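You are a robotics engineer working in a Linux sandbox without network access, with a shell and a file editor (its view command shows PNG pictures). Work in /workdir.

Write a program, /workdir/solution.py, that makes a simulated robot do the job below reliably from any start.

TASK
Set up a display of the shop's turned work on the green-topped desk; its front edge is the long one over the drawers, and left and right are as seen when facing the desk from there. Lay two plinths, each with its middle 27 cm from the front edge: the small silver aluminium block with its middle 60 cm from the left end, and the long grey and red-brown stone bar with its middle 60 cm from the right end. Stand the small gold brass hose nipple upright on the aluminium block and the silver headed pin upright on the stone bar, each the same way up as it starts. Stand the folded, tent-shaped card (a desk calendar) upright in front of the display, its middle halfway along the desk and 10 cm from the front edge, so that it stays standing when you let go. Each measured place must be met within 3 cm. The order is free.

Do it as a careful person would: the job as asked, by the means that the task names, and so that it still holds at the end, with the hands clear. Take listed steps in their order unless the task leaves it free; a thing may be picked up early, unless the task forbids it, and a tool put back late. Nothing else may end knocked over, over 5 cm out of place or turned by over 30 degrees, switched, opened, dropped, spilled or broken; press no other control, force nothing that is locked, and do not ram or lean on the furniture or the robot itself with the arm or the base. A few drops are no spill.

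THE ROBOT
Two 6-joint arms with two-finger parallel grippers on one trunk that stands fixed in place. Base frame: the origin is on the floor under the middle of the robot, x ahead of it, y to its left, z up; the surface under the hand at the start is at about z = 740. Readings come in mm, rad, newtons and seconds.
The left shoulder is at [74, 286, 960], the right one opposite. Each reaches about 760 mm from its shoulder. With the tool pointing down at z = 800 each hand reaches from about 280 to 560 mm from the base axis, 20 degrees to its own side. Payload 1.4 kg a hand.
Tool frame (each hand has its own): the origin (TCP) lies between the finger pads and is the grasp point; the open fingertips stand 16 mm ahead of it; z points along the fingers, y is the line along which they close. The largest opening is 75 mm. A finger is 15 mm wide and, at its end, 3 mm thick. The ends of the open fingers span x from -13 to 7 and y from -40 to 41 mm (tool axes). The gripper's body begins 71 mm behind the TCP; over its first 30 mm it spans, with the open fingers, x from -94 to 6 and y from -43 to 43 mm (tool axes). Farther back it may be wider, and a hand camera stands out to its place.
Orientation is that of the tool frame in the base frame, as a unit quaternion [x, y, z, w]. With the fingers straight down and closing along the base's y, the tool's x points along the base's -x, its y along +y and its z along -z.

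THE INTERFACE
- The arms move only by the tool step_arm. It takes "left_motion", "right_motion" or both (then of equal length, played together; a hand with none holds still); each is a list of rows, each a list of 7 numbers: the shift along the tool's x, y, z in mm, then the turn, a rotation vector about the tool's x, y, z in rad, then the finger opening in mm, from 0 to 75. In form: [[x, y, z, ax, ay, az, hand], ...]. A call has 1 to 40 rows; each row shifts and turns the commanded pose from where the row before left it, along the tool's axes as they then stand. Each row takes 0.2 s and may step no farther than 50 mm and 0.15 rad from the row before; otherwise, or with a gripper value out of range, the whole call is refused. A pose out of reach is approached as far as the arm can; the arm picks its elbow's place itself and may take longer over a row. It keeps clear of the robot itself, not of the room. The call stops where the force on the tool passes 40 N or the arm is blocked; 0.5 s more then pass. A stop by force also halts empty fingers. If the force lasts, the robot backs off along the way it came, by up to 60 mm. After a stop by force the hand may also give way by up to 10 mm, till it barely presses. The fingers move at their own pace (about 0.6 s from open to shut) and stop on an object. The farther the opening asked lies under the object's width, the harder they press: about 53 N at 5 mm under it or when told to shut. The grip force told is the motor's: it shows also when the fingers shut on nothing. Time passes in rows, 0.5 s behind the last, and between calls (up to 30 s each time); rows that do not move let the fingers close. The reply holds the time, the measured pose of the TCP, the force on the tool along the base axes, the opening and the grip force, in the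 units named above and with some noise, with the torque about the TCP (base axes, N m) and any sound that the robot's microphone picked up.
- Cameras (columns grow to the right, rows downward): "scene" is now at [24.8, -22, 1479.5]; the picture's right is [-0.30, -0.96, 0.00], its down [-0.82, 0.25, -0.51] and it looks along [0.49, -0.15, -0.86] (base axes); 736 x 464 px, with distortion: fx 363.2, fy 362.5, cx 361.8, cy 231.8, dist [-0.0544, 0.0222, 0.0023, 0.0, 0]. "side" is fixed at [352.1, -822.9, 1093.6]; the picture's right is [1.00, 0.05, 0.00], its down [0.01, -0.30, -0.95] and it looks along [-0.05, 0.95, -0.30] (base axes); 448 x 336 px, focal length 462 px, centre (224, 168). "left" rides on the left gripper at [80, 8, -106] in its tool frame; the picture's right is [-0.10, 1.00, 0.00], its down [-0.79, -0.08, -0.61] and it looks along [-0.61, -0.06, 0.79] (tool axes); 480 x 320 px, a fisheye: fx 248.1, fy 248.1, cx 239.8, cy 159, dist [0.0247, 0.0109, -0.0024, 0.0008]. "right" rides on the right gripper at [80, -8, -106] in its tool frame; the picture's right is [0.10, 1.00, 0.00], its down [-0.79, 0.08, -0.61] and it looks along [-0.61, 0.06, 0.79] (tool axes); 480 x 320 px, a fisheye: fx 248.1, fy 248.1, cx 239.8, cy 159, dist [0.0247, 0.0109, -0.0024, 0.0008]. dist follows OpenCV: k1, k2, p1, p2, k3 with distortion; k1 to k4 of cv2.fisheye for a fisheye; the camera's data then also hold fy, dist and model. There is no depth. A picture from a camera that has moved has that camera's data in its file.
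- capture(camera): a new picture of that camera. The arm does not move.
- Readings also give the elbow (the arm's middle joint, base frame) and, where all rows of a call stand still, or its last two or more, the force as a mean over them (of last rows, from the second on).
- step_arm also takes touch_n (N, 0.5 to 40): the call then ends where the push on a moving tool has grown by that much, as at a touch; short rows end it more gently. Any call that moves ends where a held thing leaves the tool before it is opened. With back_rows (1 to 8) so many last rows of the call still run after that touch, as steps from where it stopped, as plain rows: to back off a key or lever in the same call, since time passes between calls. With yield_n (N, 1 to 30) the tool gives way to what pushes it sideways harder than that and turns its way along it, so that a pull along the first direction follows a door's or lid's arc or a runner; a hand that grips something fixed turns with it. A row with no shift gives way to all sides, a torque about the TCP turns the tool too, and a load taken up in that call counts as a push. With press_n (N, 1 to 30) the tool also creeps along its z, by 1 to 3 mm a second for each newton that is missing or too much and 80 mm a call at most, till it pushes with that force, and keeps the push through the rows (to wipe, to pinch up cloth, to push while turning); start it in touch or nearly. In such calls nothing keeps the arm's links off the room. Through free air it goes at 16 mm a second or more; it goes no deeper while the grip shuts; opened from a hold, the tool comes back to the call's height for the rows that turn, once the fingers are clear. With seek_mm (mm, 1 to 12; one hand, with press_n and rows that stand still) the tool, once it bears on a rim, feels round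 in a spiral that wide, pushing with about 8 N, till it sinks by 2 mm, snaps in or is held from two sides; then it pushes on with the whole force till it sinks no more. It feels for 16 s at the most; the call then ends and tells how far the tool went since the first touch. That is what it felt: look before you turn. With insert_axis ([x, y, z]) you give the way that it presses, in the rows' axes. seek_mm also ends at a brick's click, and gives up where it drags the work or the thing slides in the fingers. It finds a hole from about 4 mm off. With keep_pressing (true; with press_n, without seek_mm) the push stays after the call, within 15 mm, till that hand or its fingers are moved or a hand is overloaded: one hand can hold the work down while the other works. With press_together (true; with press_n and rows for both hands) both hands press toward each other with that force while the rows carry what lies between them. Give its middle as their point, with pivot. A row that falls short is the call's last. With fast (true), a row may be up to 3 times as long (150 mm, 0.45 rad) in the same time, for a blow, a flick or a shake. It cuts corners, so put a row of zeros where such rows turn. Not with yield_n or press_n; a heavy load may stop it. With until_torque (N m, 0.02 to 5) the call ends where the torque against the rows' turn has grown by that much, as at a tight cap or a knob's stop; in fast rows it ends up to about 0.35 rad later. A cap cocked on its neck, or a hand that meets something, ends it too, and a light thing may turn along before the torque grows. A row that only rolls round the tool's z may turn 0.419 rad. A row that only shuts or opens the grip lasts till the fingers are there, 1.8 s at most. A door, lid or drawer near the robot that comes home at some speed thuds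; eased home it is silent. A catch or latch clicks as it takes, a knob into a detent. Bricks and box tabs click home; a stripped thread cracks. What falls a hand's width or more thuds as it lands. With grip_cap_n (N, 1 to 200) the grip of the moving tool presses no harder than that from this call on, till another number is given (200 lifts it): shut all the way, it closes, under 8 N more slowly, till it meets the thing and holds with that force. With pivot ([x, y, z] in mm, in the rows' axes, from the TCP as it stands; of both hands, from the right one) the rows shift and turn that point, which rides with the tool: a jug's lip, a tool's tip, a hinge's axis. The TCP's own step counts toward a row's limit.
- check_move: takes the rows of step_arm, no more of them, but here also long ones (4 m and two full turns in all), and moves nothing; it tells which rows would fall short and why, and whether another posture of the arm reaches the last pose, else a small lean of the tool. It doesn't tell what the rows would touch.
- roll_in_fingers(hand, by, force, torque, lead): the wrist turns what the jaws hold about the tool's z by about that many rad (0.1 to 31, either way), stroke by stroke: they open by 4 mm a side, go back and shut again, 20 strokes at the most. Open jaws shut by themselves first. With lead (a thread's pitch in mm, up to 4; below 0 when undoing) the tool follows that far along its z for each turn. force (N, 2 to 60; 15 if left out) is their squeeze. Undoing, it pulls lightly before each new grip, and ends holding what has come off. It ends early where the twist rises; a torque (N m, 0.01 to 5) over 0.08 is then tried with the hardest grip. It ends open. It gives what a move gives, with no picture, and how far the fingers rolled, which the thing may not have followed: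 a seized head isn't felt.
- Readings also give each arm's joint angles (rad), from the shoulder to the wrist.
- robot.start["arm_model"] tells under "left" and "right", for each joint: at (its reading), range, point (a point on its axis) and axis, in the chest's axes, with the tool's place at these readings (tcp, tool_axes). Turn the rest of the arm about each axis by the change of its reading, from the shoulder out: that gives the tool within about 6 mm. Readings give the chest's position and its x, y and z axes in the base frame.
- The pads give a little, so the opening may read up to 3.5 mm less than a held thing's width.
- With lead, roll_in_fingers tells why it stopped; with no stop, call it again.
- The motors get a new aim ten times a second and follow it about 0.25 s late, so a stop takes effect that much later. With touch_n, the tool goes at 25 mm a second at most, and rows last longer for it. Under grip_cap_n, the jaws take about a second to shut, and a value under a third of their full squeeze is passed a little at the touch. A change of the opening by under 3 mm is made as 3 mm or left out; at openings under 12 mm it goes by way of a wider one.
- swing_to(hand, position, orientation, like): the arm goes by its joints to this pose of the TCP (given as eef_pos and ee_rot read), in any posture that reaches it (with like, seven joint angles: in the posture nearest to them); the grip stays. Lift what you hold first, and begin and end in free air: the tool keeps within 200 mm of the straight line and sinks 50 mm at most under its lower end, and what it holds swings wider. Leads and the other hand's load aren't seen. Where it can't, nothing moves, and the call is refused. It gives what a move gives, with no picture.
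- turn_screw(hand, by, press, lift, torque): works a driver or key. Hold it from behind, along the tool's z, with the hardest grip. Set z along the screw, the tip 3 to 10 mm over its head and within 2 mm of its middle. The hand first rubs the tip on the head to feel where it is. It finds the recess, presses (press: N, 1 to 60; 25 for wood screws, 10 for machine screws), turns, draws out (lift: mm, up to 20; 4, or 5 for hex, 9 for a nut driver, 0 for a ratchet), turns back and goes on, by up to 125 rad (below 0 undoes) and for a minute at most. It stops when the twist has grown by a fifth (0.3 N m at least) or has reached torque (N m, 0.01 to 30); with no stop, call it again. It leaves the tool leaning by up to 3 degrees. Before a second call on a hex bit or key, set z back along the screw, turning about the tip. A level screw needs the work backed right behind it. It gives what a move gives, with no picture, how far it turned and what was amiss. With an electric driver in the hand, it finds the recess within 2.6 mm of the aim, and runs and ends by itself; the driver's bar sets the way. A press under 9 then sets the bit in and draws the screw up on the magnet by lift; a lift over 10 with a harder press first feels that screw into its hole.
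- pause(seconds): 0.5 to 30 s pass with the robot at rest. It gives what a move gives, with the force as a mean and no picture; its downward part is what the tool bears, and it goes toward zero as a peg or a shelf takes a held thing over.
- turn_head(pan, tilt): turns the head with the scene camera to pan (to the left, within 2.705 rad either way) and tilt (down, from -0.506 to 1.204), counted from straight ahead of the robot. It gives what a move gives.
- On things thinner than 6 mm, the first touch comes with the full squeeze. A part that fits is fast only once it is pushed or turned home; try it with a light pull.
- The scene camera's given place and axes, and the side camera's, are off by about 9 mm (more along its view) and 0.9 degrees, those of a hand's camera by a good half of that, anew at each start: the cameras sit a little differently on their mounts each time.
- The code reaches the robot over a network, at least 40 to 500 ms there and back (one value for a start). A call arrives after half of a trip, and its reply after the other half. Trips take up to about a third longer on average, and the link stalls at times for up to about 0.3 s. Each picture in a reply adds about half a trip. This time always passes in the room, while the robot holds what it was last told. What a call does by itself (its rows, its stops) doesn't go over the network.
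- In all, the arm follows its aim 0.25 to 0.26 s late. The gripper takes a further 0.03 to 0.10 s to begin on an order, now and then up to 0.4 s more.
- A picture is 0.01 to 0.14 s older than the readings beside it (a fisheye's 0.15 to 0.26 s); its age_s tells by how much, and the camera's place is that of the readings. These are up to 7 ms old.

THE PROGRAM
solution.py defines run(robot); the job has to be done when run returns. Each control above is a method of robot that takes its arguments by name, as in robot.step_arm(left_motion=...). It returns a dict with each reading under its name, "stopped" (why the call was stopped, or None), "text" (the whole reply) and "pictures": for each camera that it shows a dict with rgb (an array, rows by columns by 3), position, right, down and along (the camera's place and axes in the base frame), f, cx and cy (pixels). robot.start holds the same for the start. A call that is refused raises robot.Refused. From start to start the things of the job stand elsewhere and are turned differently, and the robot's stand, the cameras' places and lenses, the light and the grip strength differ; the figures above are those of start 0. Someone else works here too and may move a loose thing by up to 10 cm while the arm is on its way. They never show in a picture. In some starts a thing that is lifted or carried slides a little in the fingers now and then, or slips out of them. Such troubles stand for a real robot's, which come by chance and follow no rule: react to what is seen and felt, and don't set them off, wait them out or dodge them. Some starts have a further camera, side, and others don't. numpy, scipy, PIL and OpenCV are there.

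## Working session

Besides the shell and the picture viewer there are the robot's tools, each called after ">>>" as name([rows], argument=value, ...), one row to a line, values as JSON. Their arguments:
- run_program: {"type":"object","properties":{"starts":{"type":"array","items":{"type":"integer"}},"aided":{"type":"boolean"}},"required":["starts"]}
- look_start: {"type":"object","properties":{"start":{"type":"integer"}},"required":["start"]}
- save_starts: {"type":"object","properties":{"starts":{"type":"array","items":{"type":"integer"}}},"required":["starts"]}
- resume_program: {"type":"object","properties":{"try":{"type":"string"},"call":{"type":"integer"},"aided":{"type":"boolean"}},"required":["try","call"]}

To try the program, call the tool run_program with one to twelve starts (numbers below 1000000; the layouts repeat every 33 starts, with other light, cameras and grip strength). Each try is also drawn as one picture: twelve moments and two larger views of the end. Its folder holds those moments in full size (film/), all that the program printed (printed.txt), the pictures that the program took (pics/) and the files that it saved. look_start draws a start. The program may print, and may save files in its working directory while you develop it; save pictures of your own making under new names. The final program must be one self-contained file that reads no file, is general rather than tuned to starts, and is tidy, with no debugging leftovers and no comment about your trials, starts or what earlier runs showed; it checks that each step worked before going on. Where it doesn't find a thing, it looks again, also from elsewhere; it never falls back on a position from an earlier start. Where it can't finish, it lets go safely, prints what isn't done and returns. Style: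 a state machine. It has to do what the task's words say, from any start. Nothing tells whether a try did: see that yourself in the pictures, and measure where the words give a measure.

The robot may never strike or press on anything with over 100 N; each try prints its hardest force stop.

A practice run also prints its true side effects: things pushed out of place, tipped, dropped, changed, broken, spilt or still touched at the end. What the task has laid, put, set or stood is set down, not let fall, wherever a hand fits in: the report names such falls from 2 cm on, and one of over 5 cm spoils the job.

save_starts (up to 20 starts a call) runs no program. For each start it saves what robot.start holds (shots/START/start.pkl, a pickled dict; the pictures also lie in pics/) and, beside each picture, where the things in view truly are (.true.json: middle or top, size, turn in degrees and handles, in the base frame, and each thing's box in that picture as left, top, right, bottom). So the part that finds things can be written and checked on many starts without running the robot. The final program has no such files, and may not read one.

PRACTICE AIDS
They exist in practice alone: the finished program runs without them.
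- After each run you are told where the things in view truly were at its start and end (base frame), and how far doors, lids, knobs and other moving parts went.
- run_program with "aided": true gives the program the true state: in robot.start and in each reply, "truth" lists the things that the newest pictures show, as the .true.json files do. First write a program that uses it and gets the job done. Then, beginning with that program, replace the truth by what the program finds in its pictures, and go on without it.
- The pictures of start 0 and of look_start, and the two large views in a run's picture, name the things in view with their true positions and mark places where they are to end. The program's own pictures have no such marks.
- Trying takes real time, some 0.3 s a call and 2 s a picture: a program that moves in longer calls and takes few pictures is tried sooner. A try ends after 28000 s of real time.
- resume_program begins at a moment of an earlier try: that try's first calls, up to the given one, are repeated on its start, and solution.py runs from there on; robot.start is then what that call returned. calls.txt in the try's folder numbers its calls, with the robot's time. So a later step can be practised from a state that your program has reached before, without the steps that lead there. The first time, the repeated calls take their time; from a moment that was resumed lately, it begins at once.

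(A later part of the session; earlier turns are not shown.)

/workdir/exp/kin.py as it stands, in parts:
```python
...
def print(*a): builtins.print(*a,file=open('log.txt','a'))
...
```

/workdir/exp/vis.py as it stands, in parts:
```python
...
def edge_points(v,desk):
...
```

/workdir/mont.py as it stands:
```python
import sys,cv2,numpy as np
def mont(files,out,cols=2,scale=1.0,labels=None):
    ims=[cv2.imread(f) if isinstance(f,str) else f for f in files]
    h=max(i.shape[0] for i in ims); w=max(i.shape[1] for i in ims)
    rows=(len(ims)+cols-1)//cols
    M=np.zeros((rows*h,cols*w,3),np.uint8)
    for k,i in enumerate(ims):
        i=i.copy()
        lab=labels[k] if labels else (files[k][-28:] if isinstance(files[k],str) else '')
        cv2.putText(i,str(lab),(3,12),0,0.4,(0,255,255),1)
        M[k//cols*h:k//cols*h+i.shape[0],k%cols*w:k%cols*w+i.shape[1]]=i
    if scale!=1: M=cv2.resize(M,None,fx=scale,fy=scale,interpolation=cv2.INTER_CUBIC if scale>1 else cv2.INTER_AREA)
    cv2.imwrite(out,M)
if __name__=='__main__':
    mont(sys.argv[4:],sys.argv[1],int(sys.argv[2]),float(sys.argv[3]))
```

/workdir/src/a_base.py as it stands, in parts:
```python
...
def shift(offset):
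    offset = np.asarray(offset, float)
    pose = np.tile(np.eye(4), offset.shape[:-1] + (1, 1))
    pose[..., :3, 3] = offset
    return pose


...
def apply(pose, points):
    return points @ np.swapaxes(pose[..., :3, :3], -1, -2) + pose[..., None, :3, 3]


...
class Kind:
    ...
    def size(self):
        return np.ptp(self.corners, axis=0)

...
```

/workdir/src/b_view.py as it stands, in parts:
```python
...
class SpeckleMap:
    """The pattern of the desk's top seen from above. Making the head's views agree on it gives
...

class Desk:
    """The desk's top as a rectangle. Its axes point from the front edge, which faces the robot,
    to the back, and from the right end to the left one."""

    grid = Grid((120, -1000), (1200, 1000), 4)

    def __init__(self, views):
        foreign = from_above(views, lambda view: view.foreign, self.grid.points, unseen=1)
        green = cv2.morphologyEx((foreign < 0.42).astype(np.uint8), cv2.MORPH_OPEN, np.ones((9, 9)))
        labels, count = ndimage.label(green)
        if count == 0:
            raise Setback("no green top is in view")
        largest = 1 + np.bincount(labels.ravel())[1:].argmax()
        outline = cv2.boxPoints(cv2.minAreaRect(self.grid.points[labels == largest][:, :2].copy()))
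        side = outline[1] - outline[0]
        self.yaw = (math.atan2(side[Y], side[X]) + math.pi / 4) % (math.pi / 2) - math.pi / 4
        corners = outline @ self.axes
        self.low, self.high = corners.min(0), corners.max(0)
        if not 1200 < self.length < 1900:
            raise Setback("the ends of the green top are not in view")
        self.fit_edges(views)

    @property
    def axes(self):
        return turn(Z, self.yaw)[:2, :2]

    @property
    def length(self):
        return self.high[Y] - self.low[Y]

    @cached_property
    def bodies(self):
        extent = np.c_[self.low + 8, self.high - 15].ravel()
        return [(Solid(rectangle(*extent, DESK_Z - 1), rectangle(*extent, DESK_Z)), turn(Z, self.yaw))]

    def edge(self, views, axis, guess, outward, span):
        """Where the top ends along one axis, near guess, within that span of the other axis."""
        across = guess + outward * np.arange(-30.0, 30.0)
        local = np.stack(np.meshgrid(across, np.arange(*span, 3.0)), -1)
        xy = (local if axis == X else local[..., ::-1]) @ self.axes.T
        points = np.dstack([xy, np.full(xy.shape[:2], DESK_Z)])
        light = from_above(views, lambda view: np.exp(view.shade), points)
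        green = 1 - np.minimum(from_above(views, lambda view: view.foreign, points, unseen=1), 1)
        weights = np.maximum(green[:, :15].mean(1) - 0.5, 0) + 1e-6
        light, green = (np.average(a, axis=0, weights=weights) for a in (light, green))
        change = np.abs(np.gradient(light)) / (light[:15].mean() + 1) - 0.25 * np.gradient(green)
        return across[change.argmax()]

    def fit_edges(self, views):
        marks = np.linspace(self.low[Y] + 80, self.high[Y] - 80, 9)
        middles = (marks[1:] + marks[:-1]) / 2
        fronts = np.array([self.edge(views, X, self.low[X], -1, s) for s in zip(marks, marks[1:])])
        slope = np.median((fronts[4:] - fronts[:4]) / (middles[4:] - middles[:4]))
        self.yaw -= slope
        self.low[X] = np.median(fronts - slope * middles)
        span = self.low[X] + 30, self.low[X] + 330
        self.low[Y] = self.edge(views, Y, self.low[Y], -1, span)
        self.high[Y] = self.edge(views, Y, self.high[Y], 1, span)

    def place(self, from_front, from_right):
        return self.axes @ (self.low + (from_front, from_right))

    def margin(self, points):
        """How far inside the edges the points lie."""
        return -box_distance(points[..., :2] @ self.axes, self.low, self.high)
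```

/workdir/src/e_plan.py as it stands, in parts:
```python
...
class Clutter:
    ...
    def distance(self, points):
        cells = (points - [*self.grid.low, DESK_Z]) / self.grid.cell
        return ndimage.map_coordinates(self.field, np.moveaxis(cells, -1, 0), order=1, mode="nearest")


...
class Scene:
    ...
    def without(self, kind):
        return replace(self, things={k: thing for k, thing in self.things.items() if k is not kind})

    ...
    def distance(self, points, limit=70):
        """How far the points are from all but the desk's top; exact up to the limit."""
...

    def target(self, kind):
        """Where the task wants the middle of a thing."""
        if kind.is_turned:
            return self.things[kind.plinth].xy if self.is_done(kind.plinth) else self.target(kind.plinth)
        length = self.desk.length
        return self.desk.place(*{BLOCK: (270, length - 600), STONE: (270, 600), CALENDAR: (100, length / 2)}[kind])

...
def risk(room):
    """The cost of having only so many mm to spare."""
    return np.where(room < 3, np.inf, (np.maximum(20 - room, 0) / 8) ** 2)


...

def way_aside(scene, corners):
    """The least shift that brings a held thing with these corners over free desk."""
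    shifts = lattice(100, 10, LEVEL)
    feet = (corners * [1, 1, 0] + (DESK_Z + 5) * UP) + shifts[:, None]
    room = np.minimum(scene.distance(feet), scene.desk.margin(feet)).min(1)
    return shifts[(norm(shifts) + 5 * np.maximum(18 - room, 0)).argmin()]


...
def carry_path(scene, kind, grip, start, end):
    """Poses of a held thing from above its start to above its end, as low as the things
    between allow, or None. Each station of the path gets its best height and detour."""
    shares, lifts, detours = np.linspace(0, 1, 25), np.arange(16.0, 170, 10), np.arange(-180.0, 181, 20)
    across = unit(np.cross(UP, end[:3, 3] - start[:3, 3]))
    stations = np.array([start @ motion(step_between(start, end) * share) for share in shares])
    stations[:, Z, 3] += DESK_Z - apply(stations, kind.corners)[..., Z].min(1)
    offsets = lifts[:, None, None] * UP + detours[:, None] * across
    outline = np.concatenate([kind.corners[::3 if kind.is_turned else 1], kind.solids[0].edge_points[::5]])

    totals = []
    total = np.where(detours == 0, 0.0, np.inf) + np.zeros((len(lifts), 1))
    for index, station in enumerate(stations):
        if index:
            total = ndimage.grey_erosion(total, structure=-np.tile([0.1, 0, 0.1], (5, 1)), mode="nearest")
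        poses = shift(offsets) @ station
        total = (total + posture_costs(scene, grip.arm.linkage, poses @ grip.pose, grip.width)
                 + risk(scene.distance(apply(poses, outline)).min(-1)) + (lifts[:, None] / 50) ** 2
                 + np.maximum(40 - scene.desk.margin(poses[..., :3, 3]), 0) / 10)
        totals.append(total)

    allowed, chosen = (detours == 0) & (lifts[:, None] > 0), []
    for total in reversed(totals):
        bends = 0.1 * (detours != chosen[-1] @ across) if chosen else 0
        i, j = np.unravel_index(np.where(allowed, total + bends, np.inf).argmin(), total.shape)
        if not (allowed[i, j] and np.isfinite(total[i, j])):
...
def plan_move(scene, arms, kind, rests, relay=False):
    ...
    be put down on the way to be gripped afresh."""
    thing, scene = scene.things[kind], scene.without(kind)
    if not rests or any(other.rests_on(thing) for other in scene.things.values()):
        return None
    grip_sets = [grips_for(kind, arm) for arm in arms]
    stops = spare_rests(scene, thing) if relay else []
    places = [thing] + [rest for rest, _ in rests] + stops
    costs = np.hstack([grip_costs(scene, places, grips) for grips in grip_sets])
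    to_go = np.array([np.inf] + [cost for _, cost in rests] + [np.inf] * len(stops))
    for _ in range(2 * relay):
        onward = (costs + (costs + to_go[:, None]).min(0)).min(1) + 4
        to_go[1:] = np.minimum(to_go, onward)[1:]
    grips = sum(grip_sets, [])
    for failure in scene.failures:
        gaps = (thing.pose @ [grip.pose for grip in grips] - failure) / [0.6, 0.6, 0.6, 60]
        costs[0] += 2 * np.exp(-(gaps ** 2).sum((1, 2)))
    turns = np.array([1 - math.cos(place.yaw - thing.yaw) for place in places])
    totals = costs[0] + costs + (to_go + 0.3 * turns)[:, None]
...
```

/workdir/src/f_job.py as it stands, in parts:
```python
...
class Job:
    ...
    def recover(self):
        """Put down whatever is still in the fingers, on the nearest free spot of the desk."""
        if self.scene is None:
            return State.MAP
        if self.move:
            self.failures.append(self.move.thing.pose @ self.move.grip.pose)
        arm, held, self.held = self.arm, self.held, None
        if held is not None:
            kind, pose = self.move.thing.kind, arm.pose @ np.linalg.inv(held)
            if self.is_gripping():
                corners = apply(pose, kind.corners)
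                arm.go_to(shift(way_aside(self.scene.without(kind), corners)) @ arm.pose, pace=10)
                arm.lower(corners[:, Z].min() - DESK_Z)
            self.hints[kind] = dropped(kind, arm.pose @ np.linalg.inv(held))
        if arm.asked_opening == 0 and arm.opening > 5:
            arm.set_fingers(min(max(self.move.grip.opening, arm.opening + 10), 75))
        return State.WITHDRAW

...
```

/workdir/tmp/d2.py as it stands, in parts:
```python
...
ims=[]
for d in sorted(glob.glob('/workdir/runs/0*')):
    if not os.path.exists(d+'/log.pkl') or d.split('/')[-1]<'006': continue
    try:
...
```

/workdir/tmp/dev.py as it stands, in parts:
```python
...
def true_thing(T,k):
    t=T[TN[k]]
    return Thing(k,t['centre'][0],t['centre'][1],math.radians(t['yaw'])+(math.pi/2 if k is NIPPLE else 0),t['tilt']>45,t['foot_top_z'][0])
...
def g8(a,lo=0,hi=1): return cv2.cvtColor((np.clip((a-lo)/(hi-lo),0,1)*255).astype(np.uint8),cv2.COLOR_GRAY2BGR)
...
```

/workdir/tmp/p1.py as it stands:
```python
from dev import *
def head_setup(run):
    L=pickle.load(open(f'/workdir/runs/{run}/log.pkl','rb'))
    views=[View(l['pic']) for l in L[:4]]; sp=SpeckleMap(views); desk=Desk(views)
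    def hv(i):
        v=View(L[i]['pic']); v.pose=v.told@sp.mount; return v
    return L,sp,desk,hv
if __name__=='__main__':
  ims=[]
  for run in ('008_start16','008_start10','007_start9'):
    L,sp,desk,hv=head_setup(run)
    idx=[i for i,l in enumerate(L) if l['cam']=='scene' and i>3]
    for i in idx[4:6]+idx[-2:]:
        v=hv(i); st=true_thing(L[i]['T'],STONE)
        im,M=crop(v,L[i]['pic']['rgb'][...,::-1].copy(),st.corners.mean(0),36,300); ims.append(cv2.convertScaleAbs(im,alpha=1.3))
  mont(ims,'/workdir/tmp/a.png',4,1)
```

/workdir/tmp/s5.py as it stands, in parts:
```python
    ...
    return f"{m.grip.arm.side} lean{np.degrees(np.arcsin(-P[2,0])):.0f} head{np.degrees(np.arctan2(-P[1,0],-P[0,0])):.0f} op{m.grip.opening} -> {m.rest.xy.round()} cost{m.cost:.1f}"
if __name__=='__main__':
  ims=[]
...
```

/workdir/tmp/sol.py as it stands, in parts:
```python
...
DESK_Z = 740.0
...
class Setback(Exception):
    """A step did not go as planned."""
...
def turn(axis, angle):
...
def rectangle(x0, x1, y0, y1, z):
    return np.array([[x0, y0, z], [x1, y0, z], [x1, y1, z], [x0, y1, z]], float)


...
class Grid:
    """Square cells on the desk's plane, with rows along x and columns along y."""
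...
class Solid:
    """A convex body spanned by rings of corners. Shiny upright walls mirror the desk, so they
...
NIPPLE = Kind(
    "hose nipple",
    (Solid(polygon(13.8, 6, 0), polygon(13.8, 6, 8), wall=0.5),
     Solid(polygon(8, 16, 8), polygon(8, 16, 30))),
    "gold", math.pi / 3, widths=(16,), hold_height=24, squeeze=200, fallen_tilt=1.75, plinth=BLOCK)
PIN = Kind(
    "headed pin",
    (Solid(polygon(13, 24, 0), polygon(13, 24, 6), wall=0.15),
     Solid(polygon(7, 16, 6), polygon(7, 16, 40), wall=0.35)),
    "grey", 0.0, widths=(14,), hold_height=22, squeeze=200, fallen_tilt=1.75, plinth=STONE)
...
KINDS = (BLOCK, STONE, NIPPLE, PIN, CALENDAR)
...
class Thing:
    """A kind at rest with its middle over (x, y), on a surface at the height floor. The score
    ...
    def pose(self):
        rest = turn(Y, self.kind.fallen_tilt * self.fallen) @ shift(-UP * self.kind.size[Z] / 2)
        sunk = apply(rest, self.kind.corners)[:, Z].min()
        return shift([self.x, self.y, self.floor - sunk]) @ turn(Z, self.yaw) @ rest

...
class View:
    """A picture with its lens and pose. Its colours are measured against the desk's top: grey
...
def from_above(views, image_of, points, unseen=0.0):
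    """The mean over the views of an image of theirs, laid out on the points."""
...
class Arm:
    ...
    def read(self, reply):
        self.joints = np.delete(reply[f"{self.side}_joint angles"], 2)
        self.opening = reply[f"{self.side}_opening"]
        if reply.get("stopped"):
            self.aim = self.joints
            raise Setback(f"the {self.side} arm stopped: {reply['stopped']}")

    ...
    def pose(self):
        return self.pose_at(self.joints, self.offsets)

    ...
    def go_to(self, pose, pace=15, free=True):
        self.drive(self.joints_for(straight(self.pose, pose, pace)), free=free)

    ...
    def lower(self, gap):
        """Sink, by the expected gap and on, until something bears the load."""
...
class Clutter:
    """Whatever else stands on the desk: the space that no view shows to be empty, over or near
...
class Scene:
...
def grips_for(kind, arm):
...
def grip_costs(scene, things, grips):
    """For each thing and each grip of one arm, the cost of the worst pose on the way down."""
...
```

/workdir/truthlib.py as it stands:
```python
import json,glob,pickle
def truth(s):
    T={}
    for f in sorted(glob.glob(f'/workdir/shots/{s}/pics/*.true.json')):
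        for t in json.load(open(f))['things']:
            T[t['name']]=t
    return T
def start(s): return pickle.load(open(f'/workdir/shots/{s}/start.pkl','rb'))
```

View /workdir/tmp/a.png

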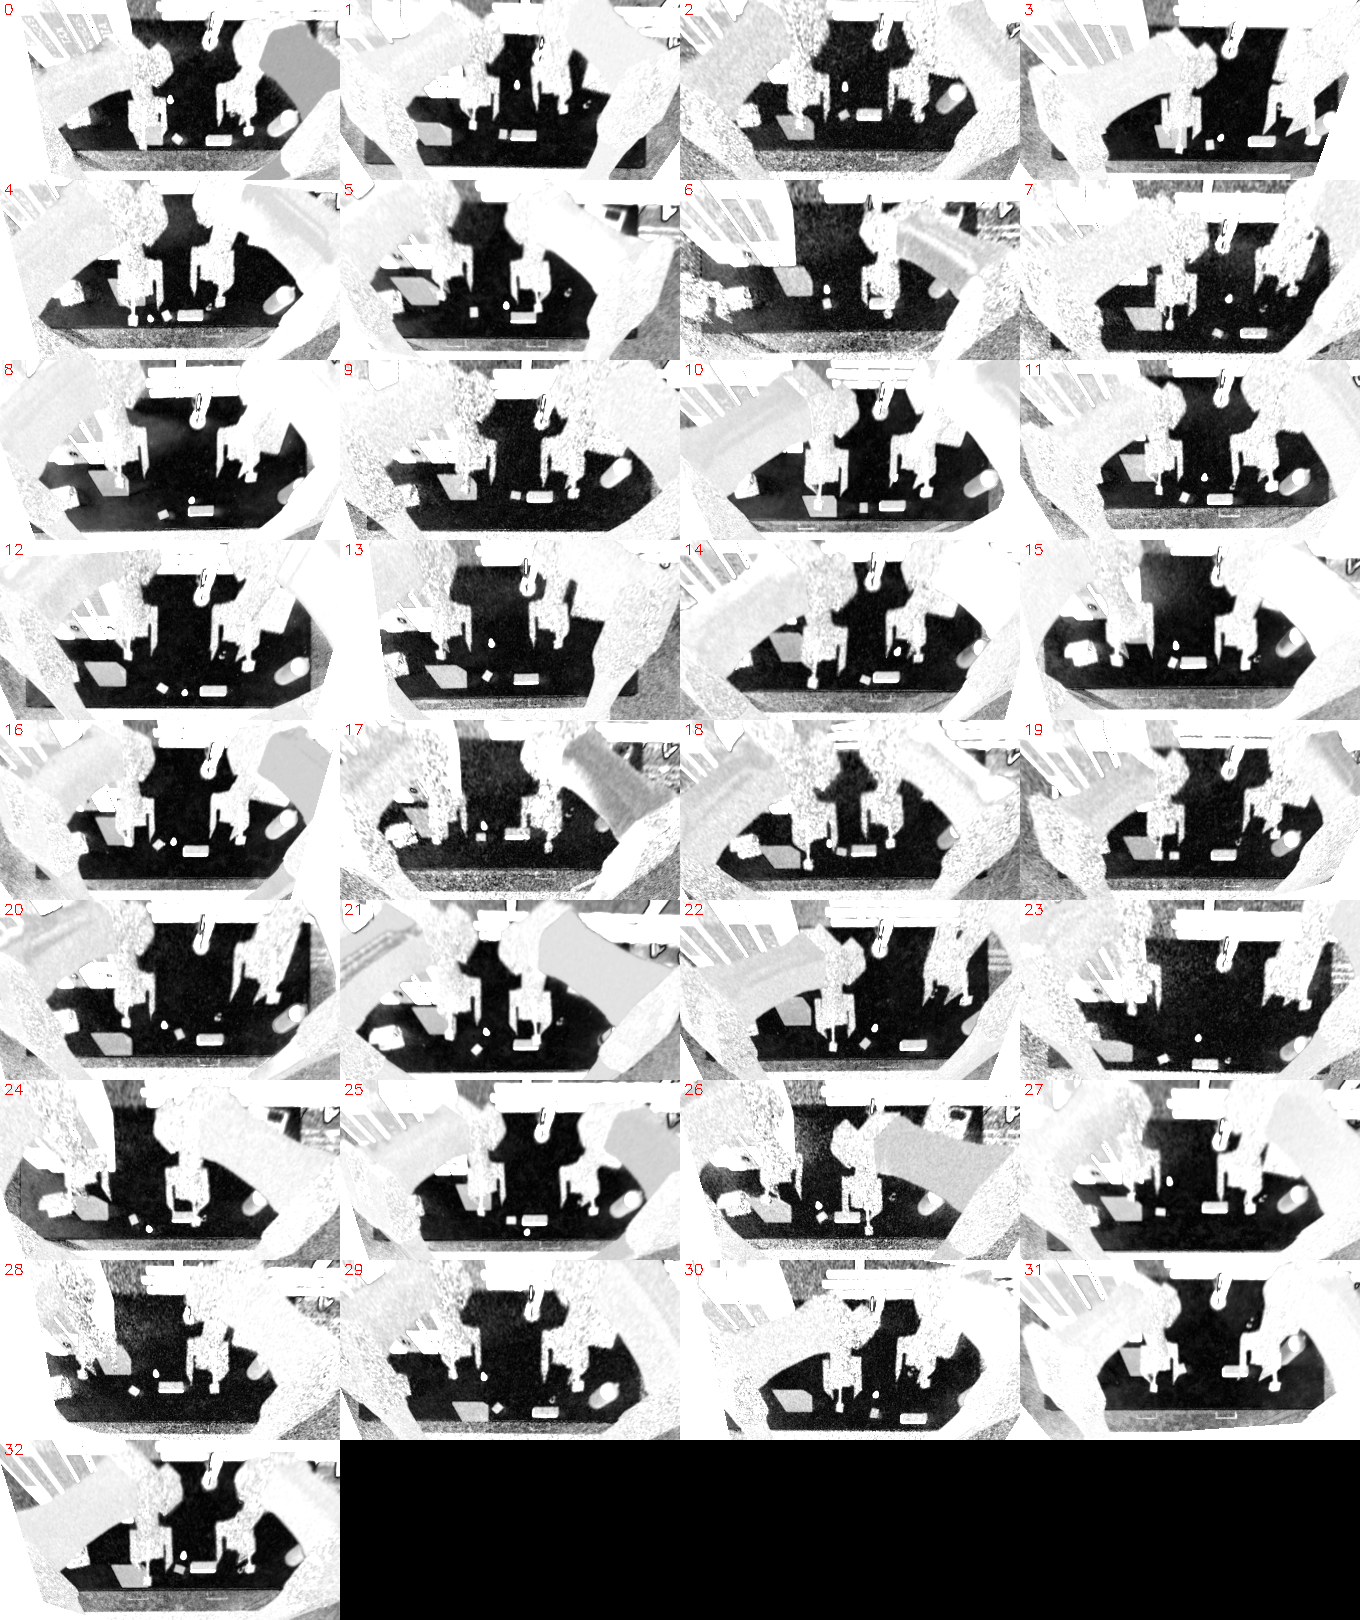

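View /workdir/tmp/b.png

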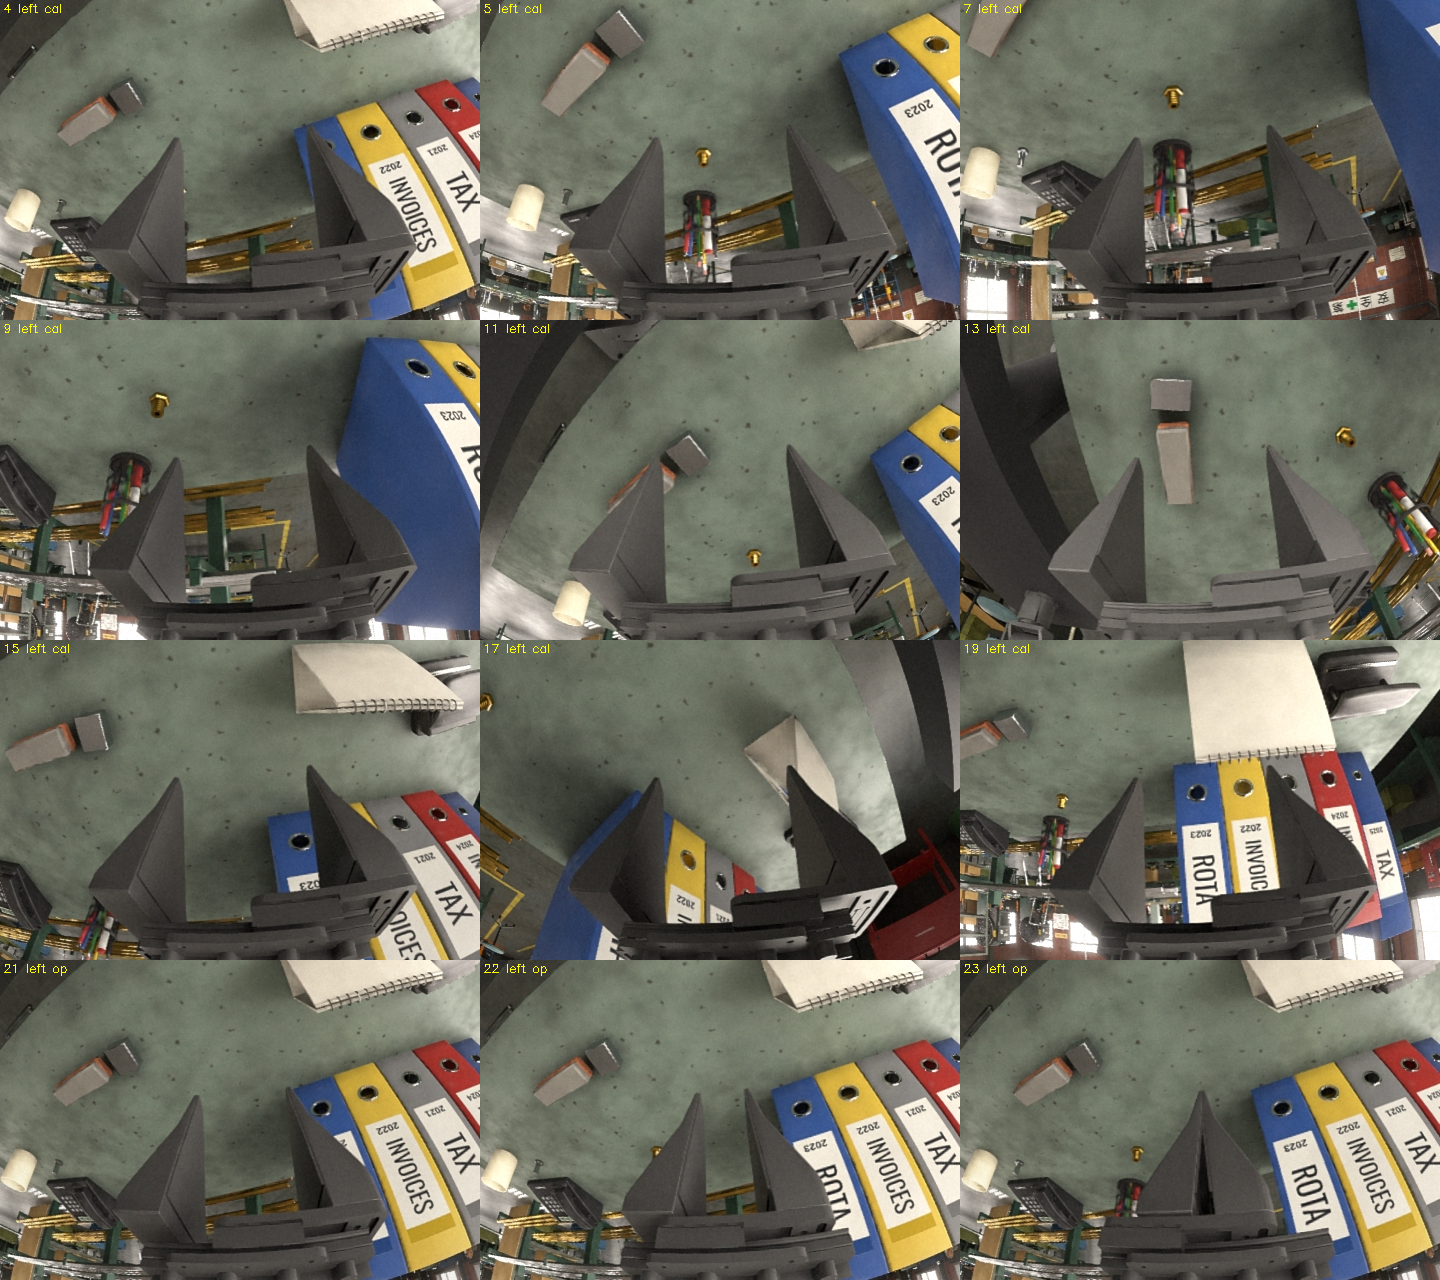

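```bash
cd /workdir/tmp && cat > heads.py <<'E'
# cache of the four mapping views of every distinct start
from dev import *
import truthlib
def load():
    p='/workdir/tmp/heads.pkl'; H=pickle.load(open(p,'rb')) if os.path.exists(p) else {}
    n=len(H)
    for d in sorted(glob.glob('/workdir/runs/0*'),reverse=True):
        s=int(d.split('start')[-1])
        if s in H or not os.path.exists(d+'/log.pkl') or d.split('/')[-1]<'006': continue
        L=pickle.load(open(d+'/log.pkl','rb'))
        if len(L)>=4 and all(l['cam']=='scene' for l in L[:4]) and 'T' in L[3]:
            T=dict(truthlib.truth(s%33)); T.update(L[3]['T']); H[s]=([l['pic'] for l in L[:4]],T)
    if len(H)>n: pickle.dump(H,open(p,'wb'))
    return dict(sorted(H.items()))
if __name__=='__main__':
    G=Grid((150,-850),(1050,850),5); ims=[]
    for s,(pics,T) in load().items():
        views=[View(p) for p in pics]
        f=from_above(views,lambda view:view.foreign,G.points,unseen=1)
        im=g8(f[::-1,::-1]); cv2.putText(im,str(s),(3,14),0,0.5,(0,0,255),1); ims.append(im)
    while len(ims)%4: ims.append(ims[0]*0)
    cv2.imwrite('b.png',np.vstack([np.hstack(ims[i:i+4]) for i in range(0,len(ims),4)]))
E
python heads.py
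```

```text
(no output)
```

View /workdir/tmp/b.png

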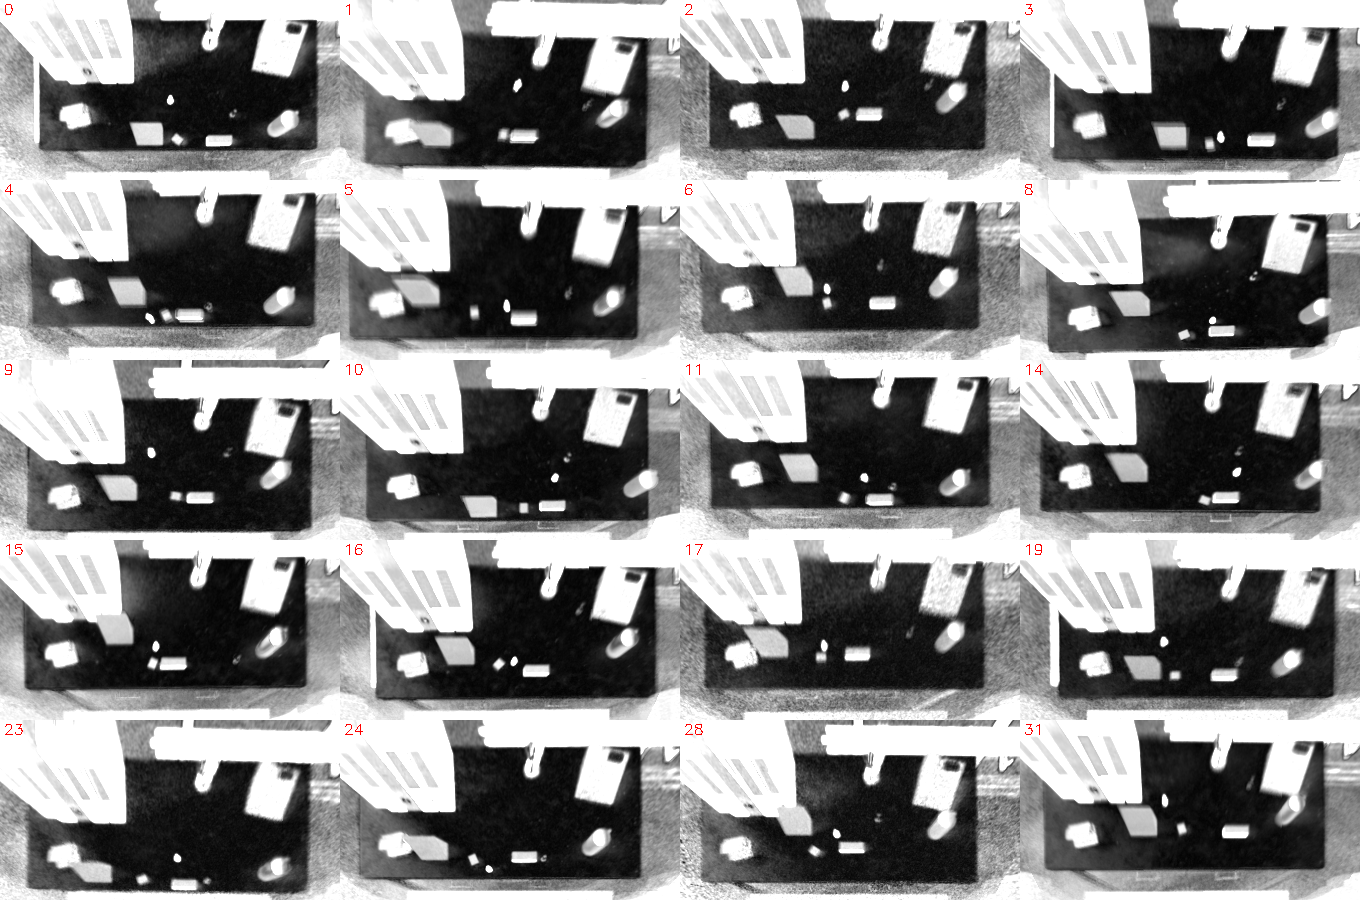

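```bash
cd /workdir && cp -r src /tmp/src_before_desk && python - <<'E'
import re
p='src/b_view.py'; s=open(p).read()
a=s.index('class Desk:'); b=s.index('    def place(self, from_front')
new='''class Desk:
    """The desk's top as a rectangle. Its axes point from the front edge, which faces the robot,
    to the back, and from the right end to the left one."""

    DEPTH, LENGTH = 650, 1400
    grid = Grid((120, -1000), (1200, 1000), 4)

    def __init__(self, views):
        foreign = from_above(views, lambda view: view.foreign, self.grid.points, unseen=1)
        labels, count = ndimage.label(ndimage.binary_opening(foreign < 0.35, np.ones((9, 9))))
        if count == 0:
            raise Setback("no green top is in view")
        largest = 1 + np.bincount(labels.ravel())[1:].argmax()
        outline = cv2.boxPoints(cv2.minAreaRect(self.grid.points[labels == largest][:, :2].copy()))
        side = outline[1] - outline[0]
        self.yaw = (math.atan2(side[Y], side[X]) + math.pi / 4) % (math.pi / 2) - math.pi / 4
        corners = outline @ self.axes
        self.low, self.high = corners.min(0), corners.max(0)
        self.fit_front(views)
        self.fit_ends(views)

    @property
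    def axes(self):
        return turn(Z, self.yaw)[:2, :2]

    @property
    def length(self):
        return self.high[Y] - self.low[Y]

    @cached_property
    def bodies(self):
        extent = np.c_[self.low + 8, self.high - 8].ravel()
        top = Solid(rectangle(*extent, DESK_Z - 1), rectangle(*extent, DESK_Z))
        return [(top, turn(Z, self.yaw))]

    def brink(self, views, axis, outward, span):
        """How sharply the top ends at each step outward along one axis, over a span of the other."""
        local = np.stack(np.meshgrid(outward, np.arange(*span, 3.0)), -1)
        xy = (local if axis == X else local[..., ::-1]) @ self.axes.T
        points = np.dstack([xy, np.full(xy.shape[:2], DESK_Z)])
        light = from_above(views, lambda view: np.exp(view.shade), points, unseen=1)
        foreign = from_above(views, lambda view: np.minimum(view.foreign, 1), points, unseen=1)
        darker, paler = (np.median(np.gradient(a, axis=1), axis=0) for a in (light, foreign))
        green = 1 - ndimage.minimum_filter1d(np.median(foreign, axis=0), 15)
        return green * (np.abs(darker) / np.median(light) + 0.25 * paler)

    def fit_front(self, views):
        outward = self.low[X] - np.arange(-45, 45)
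        marks = np.linspace(self.low[Y] + 60, self.high[Y] - 60, 9)
        middles = (marks[1:] + marks[:-1]) / 2
        fronts = outward[[self.brink(views, X, outward, span).argmax()
                          for span in zip(marks, marks[1:])]]
        slope = np.median((fronts[4:] - fronts[:4]) / (middles[4:] - middles[:4]))
        self.yaw -= slope
        self.low[X] = np.median(fronts - slope * middles)
        self.high[X] = self.low[X] + self.DEPTH

    def fit_ends(self, views):
        """The ends are the pair of edges that lie about a desk's length apart."""
        middle, span = (self.low[Y] + self.high[Y]) / 2, self.low[X] + np.array([20, 330])
        steps = np.arange(-250, 251)
        rights, lefts = (middle + side * (self.LENGTH / 2 + steps) for side in (-1, 1))
        right, left = (np.maximum(self.brink(views, Y, way, span), 0) for way in (rights, lefts))
        pairs = ndimage.maximum_filter1d(right[::-1], 17) * left
        off_middle = steps[pairs.argmax()]
        self.low[Y] = rights[(right * (np.abs(steps + off_middle) < 9)).argmax()]
        self.high[Y] = lefts[pairs.argmax()]

'''
open(p,'w').write(s[:a]+new+s[b:])
E
cd tmp && cat > d3.py <<'E'
from heads import *
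import matplotlib; matplotlib.use('Agg')
E
cat > d3.py <<'E'
from heads import *
p='/workdir/tmp/mounts.pkl'; M=pickle.load(open(p,'rb')) if os.path.exists(p) else {}
for s,(pics,T) in load().items():
    views=[View(p_) for p_ in pics]
    if s not in M: M[s]=SpeckleMap(views).mount
    for v in views: v.pose=v.told@M[s]
    rec=[]; old=Desk.brink
    Desk.brink=lambda *a: (rec.append(old(*a)),rec[-1])[1]
    d=Desk(views); Desk.brink=old
    t=T['order desk top']; c=np.array(t.get('top',t.get('centre')))[:2]
    r,l=np.maximum(rec[-2][::-1],0),np.maximum(rec[-1],0); pairs=ndimage.maximum_filter1d(r,17)*l; i=pairs.argmax(); far=np.abs(np.arange(501)-i)>20
    fr=np.array([x.argmax() for x in rec[:8]])
    print(s,'front',(d.place(0,700)[0]-c[0]+325).round(1),'right',(d.place(270,0)[1]-c[1]+700).round(1),'left',(d.place(270,d.length)[1]-c[1]-700).round(1),'yaw',round(math.degrees(d.yaw),2),'second %.2f r %.2f l %.2f'%(pairs[far].max()/pairs[i], r[far].max()/r[~far].max(), l[far].max()/l[i]), fr-45)
pickle.dump(M,open(p,'wb'))
E
python d3.py
```

```text
0 front 0.2 right 0.8 left -1.2 yaw 0.1 second 0.00 r 0.03 l 0.03 [-16 -15 -13 -12 -11 -10 -10  -9]
1 front 0.2 right 1.9 left -0.1 yaw 0.1 second 0.00 r 0.03 l 0.03 [ -9 -10 -10 -10  -9  -9  -9  -8]
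2 front 0.7 right 1.5 left 0.4 yaw 0.04 second 0.00 r 0.06 l 0.04 [-14 -14 -14 -14 -14 -13 -14 -13]
3 front 0.2 right 1.4 left -0.6 yaw 0.04 second 0.00 r 0.04 l 0.03 [-12 -13 -11 -11 -11 -11 -11 -11]
4 front 1.4 right 0.9 left -0.1 yaw 0.09 second 0.00 r 0.03 l 0.02 [-11 -11 -11 -10  -9 -10 -10 -10]
5 front 0.7 right 0.9 left -1.1 yaw 0.1 second 0.00 r 0.05 l 0.03 [-13 -12 -12 -12 -12 -12 -11 -11]
6 front 0.2 right 0.8 left -0.2 yaw 0.15 second 0.00 r 0.06 l 0.06 [-24 -20 -17 -15 -11  -8  -6  -3]
8 front 0.6 right -0.3 left -1.3 yaw 0.09 second 0.00 r 0.05 l 0.02 [-10 -10 -10 -10  -9 -10  -9  -9]
9 front 0.4 right 0.8 left -0.2 yaw 0.1 second 0.00 r 0.03 l 0.03 [-10 -11 -10  -9  -9  -9  -9  -9]
10 front -0.3 right 0.4 left -1.6 yaw 0.07 second 0.00 r 0.04 l 0.03 [-14 -13 -12 -10  -9  -8  -7  -6]
11 front 0.2 right 0.4 left -0.6 yaw 0.04 second 0.00 r 0.04 l 0.02 [-10 -10  -9  -9  -9  -9  -9  -9]
14 front 1.3 right 0.4 left -0.6 yaw 0.04 second 0.00 r 0.05 l 0.03 [-15 -15 -14 -13 -14 -14 -14 -14]
15 front 0.2 right 0.4 left -0.6 yaw 0.09 second 0.00 r 0.04 l 0.03 [-14 -14 -15 -15 -15 -16 -16 -17]
16 front 0.9 right 1.8 left -0.2 yaw 0.09 second 0.00 r 0.04 l 0.03 [-13 -13 -12 -12 -11 -12 -11 -11]
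17 front 1.0 right 0.0 left -1.0 yaw 0.0 second 0.00 r 0.06 l 0.04 [-10 -10 -11 -10 -10 -10 -10 -11]
19 front 0.6 right 1.8 left -0.2 yaw 0.09 second 0.01 r 0.04 l 0.19 [-13 -12 -12 -12 -11 -11 -11 -11]
23 front 0.7 right 0.4 left 0.4 yaw 0.04 second 0.00 r 0.07 l 0.03 [-11 -10 -10   6 -10 -10  -9  -9]
24 front 0.4 right 0.6 left -0.4 yaw 0.12 second 0.00 r 0.03 l 0.03 [-16 -14 -13 -11 -11  -9  -8  -7]
28 front 0.4 right 1.1 left 0.1 yaw 0.19 second 0.00 r 0.04 l 0.04 [-15 -14 -13 -11 -10  -9  -8  -7]
31 front 0.7 right 1.3 left 0.3 yaw 0.13 second 0.00 r 0.04 l 0.03 [-15 -15 -14 -14 -13 -13 -13 -13]
```

```bash
cd /workdir && python - <<'E'
p='src/a_base.py'; s=open(p).read()
s=s.replace('''    @property
    def search_reach(self):''','''    @cached_property
    def probes(self):
        """Points that stand for it when it has to keep clear: its corners and its whole foot."""
        if self.is_turned:
            return self.corners[::3]
        ticks = [np.linspace(-side / 2, side / 2, int(side / 20) + 2) for side in self.size[:2]]
        return np.r_[self.corners, list(itertools.product(*ticks, [0]))]

    @property
    def search_reach(self):''')
open(p,'w').write(s)
p='src/e_plan.py'; s=open(p).read()
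s=s.replace('''    def target(self, kind):''','''    def room_at(self, rest):
        """The gap between a thing that would rest there and all but the plinth that bears it."""
        scene = self.without(rest.kind.plinth) if rest.floor > DESK_Z else self
        return scene.distance(apply(rest.pose, rest.kind.probes)).min()

    def target(self, kind):''')
s=s.replace('''    outline = np.concatenate([kind.corners[::3 if kind.is_turned else 1], kind.solids[0].edge_points[::5]])
''','').replace('apply(poses, outline)','apply(poses, kind.probes)')
s=s.replace('''    to_go = np.array([np.inf] + [cost for _, cost in rests] + [np.inf] * len(stops))
''','''    to_go = np.full(len(places), np.inf)
    to_go[1:len(rests) + 1] = [cost + risk(scene.room_at(rest) - 5) for rest, cost in rests]
''')
s=s.replace('''def way_aside(scene, corners):
    """The least shift that brings a held thing with these corners over free desk."""''','''def way_aside(scene, probes):
    """The least shift that brings these points of a held thing over free desk."""''').replace("feet = (corners * [1, 1, 0]","feet = (probes * [1, 1, 0]")
open(p,'w').write(s)
p='src/f_job.py'; s=open(p).read()
s=s.replace('''                corners = apply(pose, kind.corners)
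                arm.go_to(shift(way_aside(self.scene.without(kind), corners)) @ arm.pose, pace=10)
                arm.lower(corners[:, Z].min() - DESK_Z)''','''                probes = apply(pose, kind.probes)
                arm.go_to(shift(way_aside(self.scene.without(kind), probes)) @ arm.pose, pace=10)
                arm.lower(probes[:, Z].min() - DESK_Z)''')
open(p,'w').write(s)
E
cat tmp/s5.py
```

```text
from p1 import *
from truthlib import truth
class FakeArm:
    def __init__(s,side): s.side=side; s.linkage=Linkage(1 if side=='left' else -1)
arms=[FakeArm('left'),FakeArm('right')]
def hmap(cl,things):
    occ=cl.field<0; h=(occ*cl.heights).max(2)+occ.any(2)*20
    soft=(cl.field<12); hs=(soft*cl.heights).max(2)+soft.any(2)*20
    im=cv2.applyColorMap((h/420*255).astype(np.uint8),cv2.COLORMAP_TURBO); im[(h==0)&(hs>0)]=90
    for t in things: im[t.distance(cl.grid.points+UP*3)<3]=255
    return cv2.resize(im[::-1,::-1][10:,25:-25],None,fx=4,fy=4,interpolation=0)
def desc(m):
    if not m: return 'None'
    P=m.thing.pose@m.grip.pose
    return f"{m.grip.arm.side} lean{np.degrees(np.arcsin(-P[2,0])):.0f} head{np.degrees(np.arctan2(-P[1,0],-P[0,0])):.0f} op{m.grip.opening} -> {m.rest.xy.round()} cost{m.cost:.1f}"
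if __name__=='__main__':
  ims=[]
  for run,kind in (('010_start8',PIN),('010_start15',CALENDAR),('010_start31',PIN),('008_start16',PIN)):
    L,sp,desk,hv=head_setup(run)
    idx=[i for i,l in enumerate(L) if l['cam']=='scene' and i>3]; i=idx[8]
    vs=[hv(i),hv(i+1)]; th={k:true_thing(L[i]['T'],k) for k in KINDS}
    hands=[hand_view(l)[0] for l in L if l['tag']=='search' and l['located']][:12]
    for views in ([vs,vs+hands] if hands else [vs]):
        cl=Clutter(views,desk,th.values()); sc=Scene(desk,cl,th,[]); ims.append(hmap(cl,th.values()))
        print(run,len(views),desc(plan_progress(sc,arms,kind,False)),'|',desc(plan_progress(sc,arms,kind,True)))
  mont(ims,'/workdir/tmp/a.png',2,1)
  for n,t in truth(8).items():
    if 'phone' in n or 'hand' in n or 'pot' in n: print(n,{k:v for k,v in t.items() if k in('centre','size','yaw')})
```

```bash
cd /workdir/tmp && cat > s6.py <<'E'
from s5 import *
L,sp,desk,hv=head_setup('011_start11')
vs=[hv(4),hv(5)]; th={k:true_thing(L[4]['T'],k) for k in KINDS}
cl=Clutter(vs,desk,th.values())
for kind in (PIN,NIPPLE):
    sc=Scene(desk,cl,{},[])
    t=Thing(kind,450,-100,0.3,True)
    print(kind.name,'pad height',(t.pose@[0,0,kind.hold_height,1])[2]-740)
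    for yaw in np.radians([0,45,90,135,180,225,270,315]):
        t=Thing(kind,450,-100,yaw,True)
        out=[]
        for arm in arms:
            g=grips_for(kind,arm); c=grip_costs(sc,[t],g)[0]; j=c.argmin(); P=t.pose@g[j].pose
            out.append((int(np.isfinite(c).sum()),round(c[j],1),P[:3,2].round(2).tolist()))
        print(round(math.degrees(yaw)),out)
E
python s6.py
```

```text
headed pin pad height 10.096330629808449
0 [(0, np.float64(inf), [-0.98, 0.0, 0.18]), (0, np.float64(inf), [-0.98, 0.0, 0.18])]
45 [(0, np.float64(inf), [-0.7, -0.7, 0.18]), (0, np.float64(inf), [-0.7, -0.7, 0.18])]
90 [(0, np.float64(inf), [-0.0, -0.98, 0.18]), (0, np.float64(inf), [-0.0, -0.98, 0.18])]
135 [(0, np.float64(inf), [0.7, -0.7, 0.18]), (0, np.float64(inf), [0.7, -0.7, 0.18])]
180 [(0, np.float64(inf), [0.98, -0.0, 0.18]), (0, np.float64(inf), [0.98, -0.0, 0.18])]
225 [(0, np.float64(inf), [0.7, 0.7, 0.18]), (0, np.float64(inf), [0.7, 0.7, 0.18])]
270 [(0, np.float64(inf), [0.0, 0.98, 0.18]), (0, np.float64(inf), [0.0, 0.98, 0.18])]
315 [(0, np.float64(inf), [-0.7, 0.7, 0.18]), (0, np.float64(inf), [-0.7, 0.7, 0.18])]
hose nipple pad height 8.941363908888547
0 [(0, np.float64(inf), [-0.98, 0.0, 0.18]), (0, np.float64(inf), [-0.98, 0.0, 0.18])]
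45 [(0, np.float64(inf), [-0.7, -0.7, 0.18]), (0, np.float64(inf), [-0.7, -0.7, 0.18])]
90 [(0, np.float64(inf), [-0.0, -0.98, 0.18]), (0, np.float64(inf), [-0.0, -0.98, 0.18])]
135 [(0, np.float64(inf), [0.7, -0.7, 0.18]), (0, np.float64(inf), [0.7, -0.7, 0.18])]
180 [(0, np.float64(inf), [0.98, -0.0, 0.18]), (0, np.float64(inf), [0.98, -0.0, 0.18])]
225 [(0, np.float64(inf), [0.7, 0.7, 0.18]), (0, np.float64(inf), [0.7, 0.7, 0.18])]
270 [(0, np.float64(inf), [0.0, 0.98, 0.18]), (0, np.float64(inf), [0.0, 0.98, 0.18])]
315 [(0, np.float64(inf), [-0.7, 0.7, 0.18]), (0, np.float64(inf), [-0.7, 0.7, 0.18])]
```

```bash
cd /workdir && grep -n "fallen" src/*.py | cut -c1-200
```

```text
src/a_base.py:157:    fallen_tilt: float = 0.0    # turn about y when it lies on its side; 0 if it cannot topple
src/a_base.py:197:    "gold", math.pi / 3, widths=(16,), hold_height=24, squeeze=200, fallen_tilt=1.75, plinth=BLOCK)
src/a_base.py:202:    "grey", 0.0, widths=(14,), hold_height=22, squeeze=200, fallen_tilt=1.75, plinth=STONE)
src/a_base.py:218:    fallen: bool = False
src/a_base.py:240:        rest = turn(Y, self.kind.fallen_tilt * self.fallen) @ shift(-UP * self.kind.size[Z] / 2)
src/a_base.py:261:    fallen = kind.is_turned and pose[Z, Z] < 0.75
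src/a_base.py:262:    along = pose[:3, Z if fallen else X]
src/a_base.py:263:    return Thing(kind, middle[X], middle[Y], math.atan2(along[Y], along[X]), bool(fallen))
src/c_find.py:85:    swing = min(swing, (math.tau if guess.fallen else kind.symmetry) / 2)
src/c_find.py:168:        fits += [fit(views, replace(first, floor=floor, fallen=fallen), others, reach + abs(floor - first.floor))
src/c_find.py:169:                 for floor in floors for fallen in (False, True)
src/c_find.py:170:                 if (floor, fallen) != (first.floor, first.fallen)]
src/c_find.py:172:    return max(fits, key=lambda thing: thing.score * (1.08 if thing is fits[0] else 1 - 0.07 * thing.fallen))
src/e_plan.py:100:        if thing is None or thing.fallen:
src/e_plan.py:193:            rests += [Thing(thing.kind, *spot, yaw, fallen) for fallen in {False, thing.fallen} for yaw in YAWS[::2]]
src/e_plan.py:311:    if thing.fallen:
src/e_plan.py:312:        rests = [(rest, 0) for rest in spare_rests(scene.without(kind), thing) if not rest.fallen]
src/e_plan.py:323:            rests = [(rest, 3 * rest.fallen) for rest in spare_rests(scene.without(other.kind), other, ends)]
src/f_job.py:251:        swing = 0 if thing.kind.is_turned and not thing.fallen else 0.25
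```

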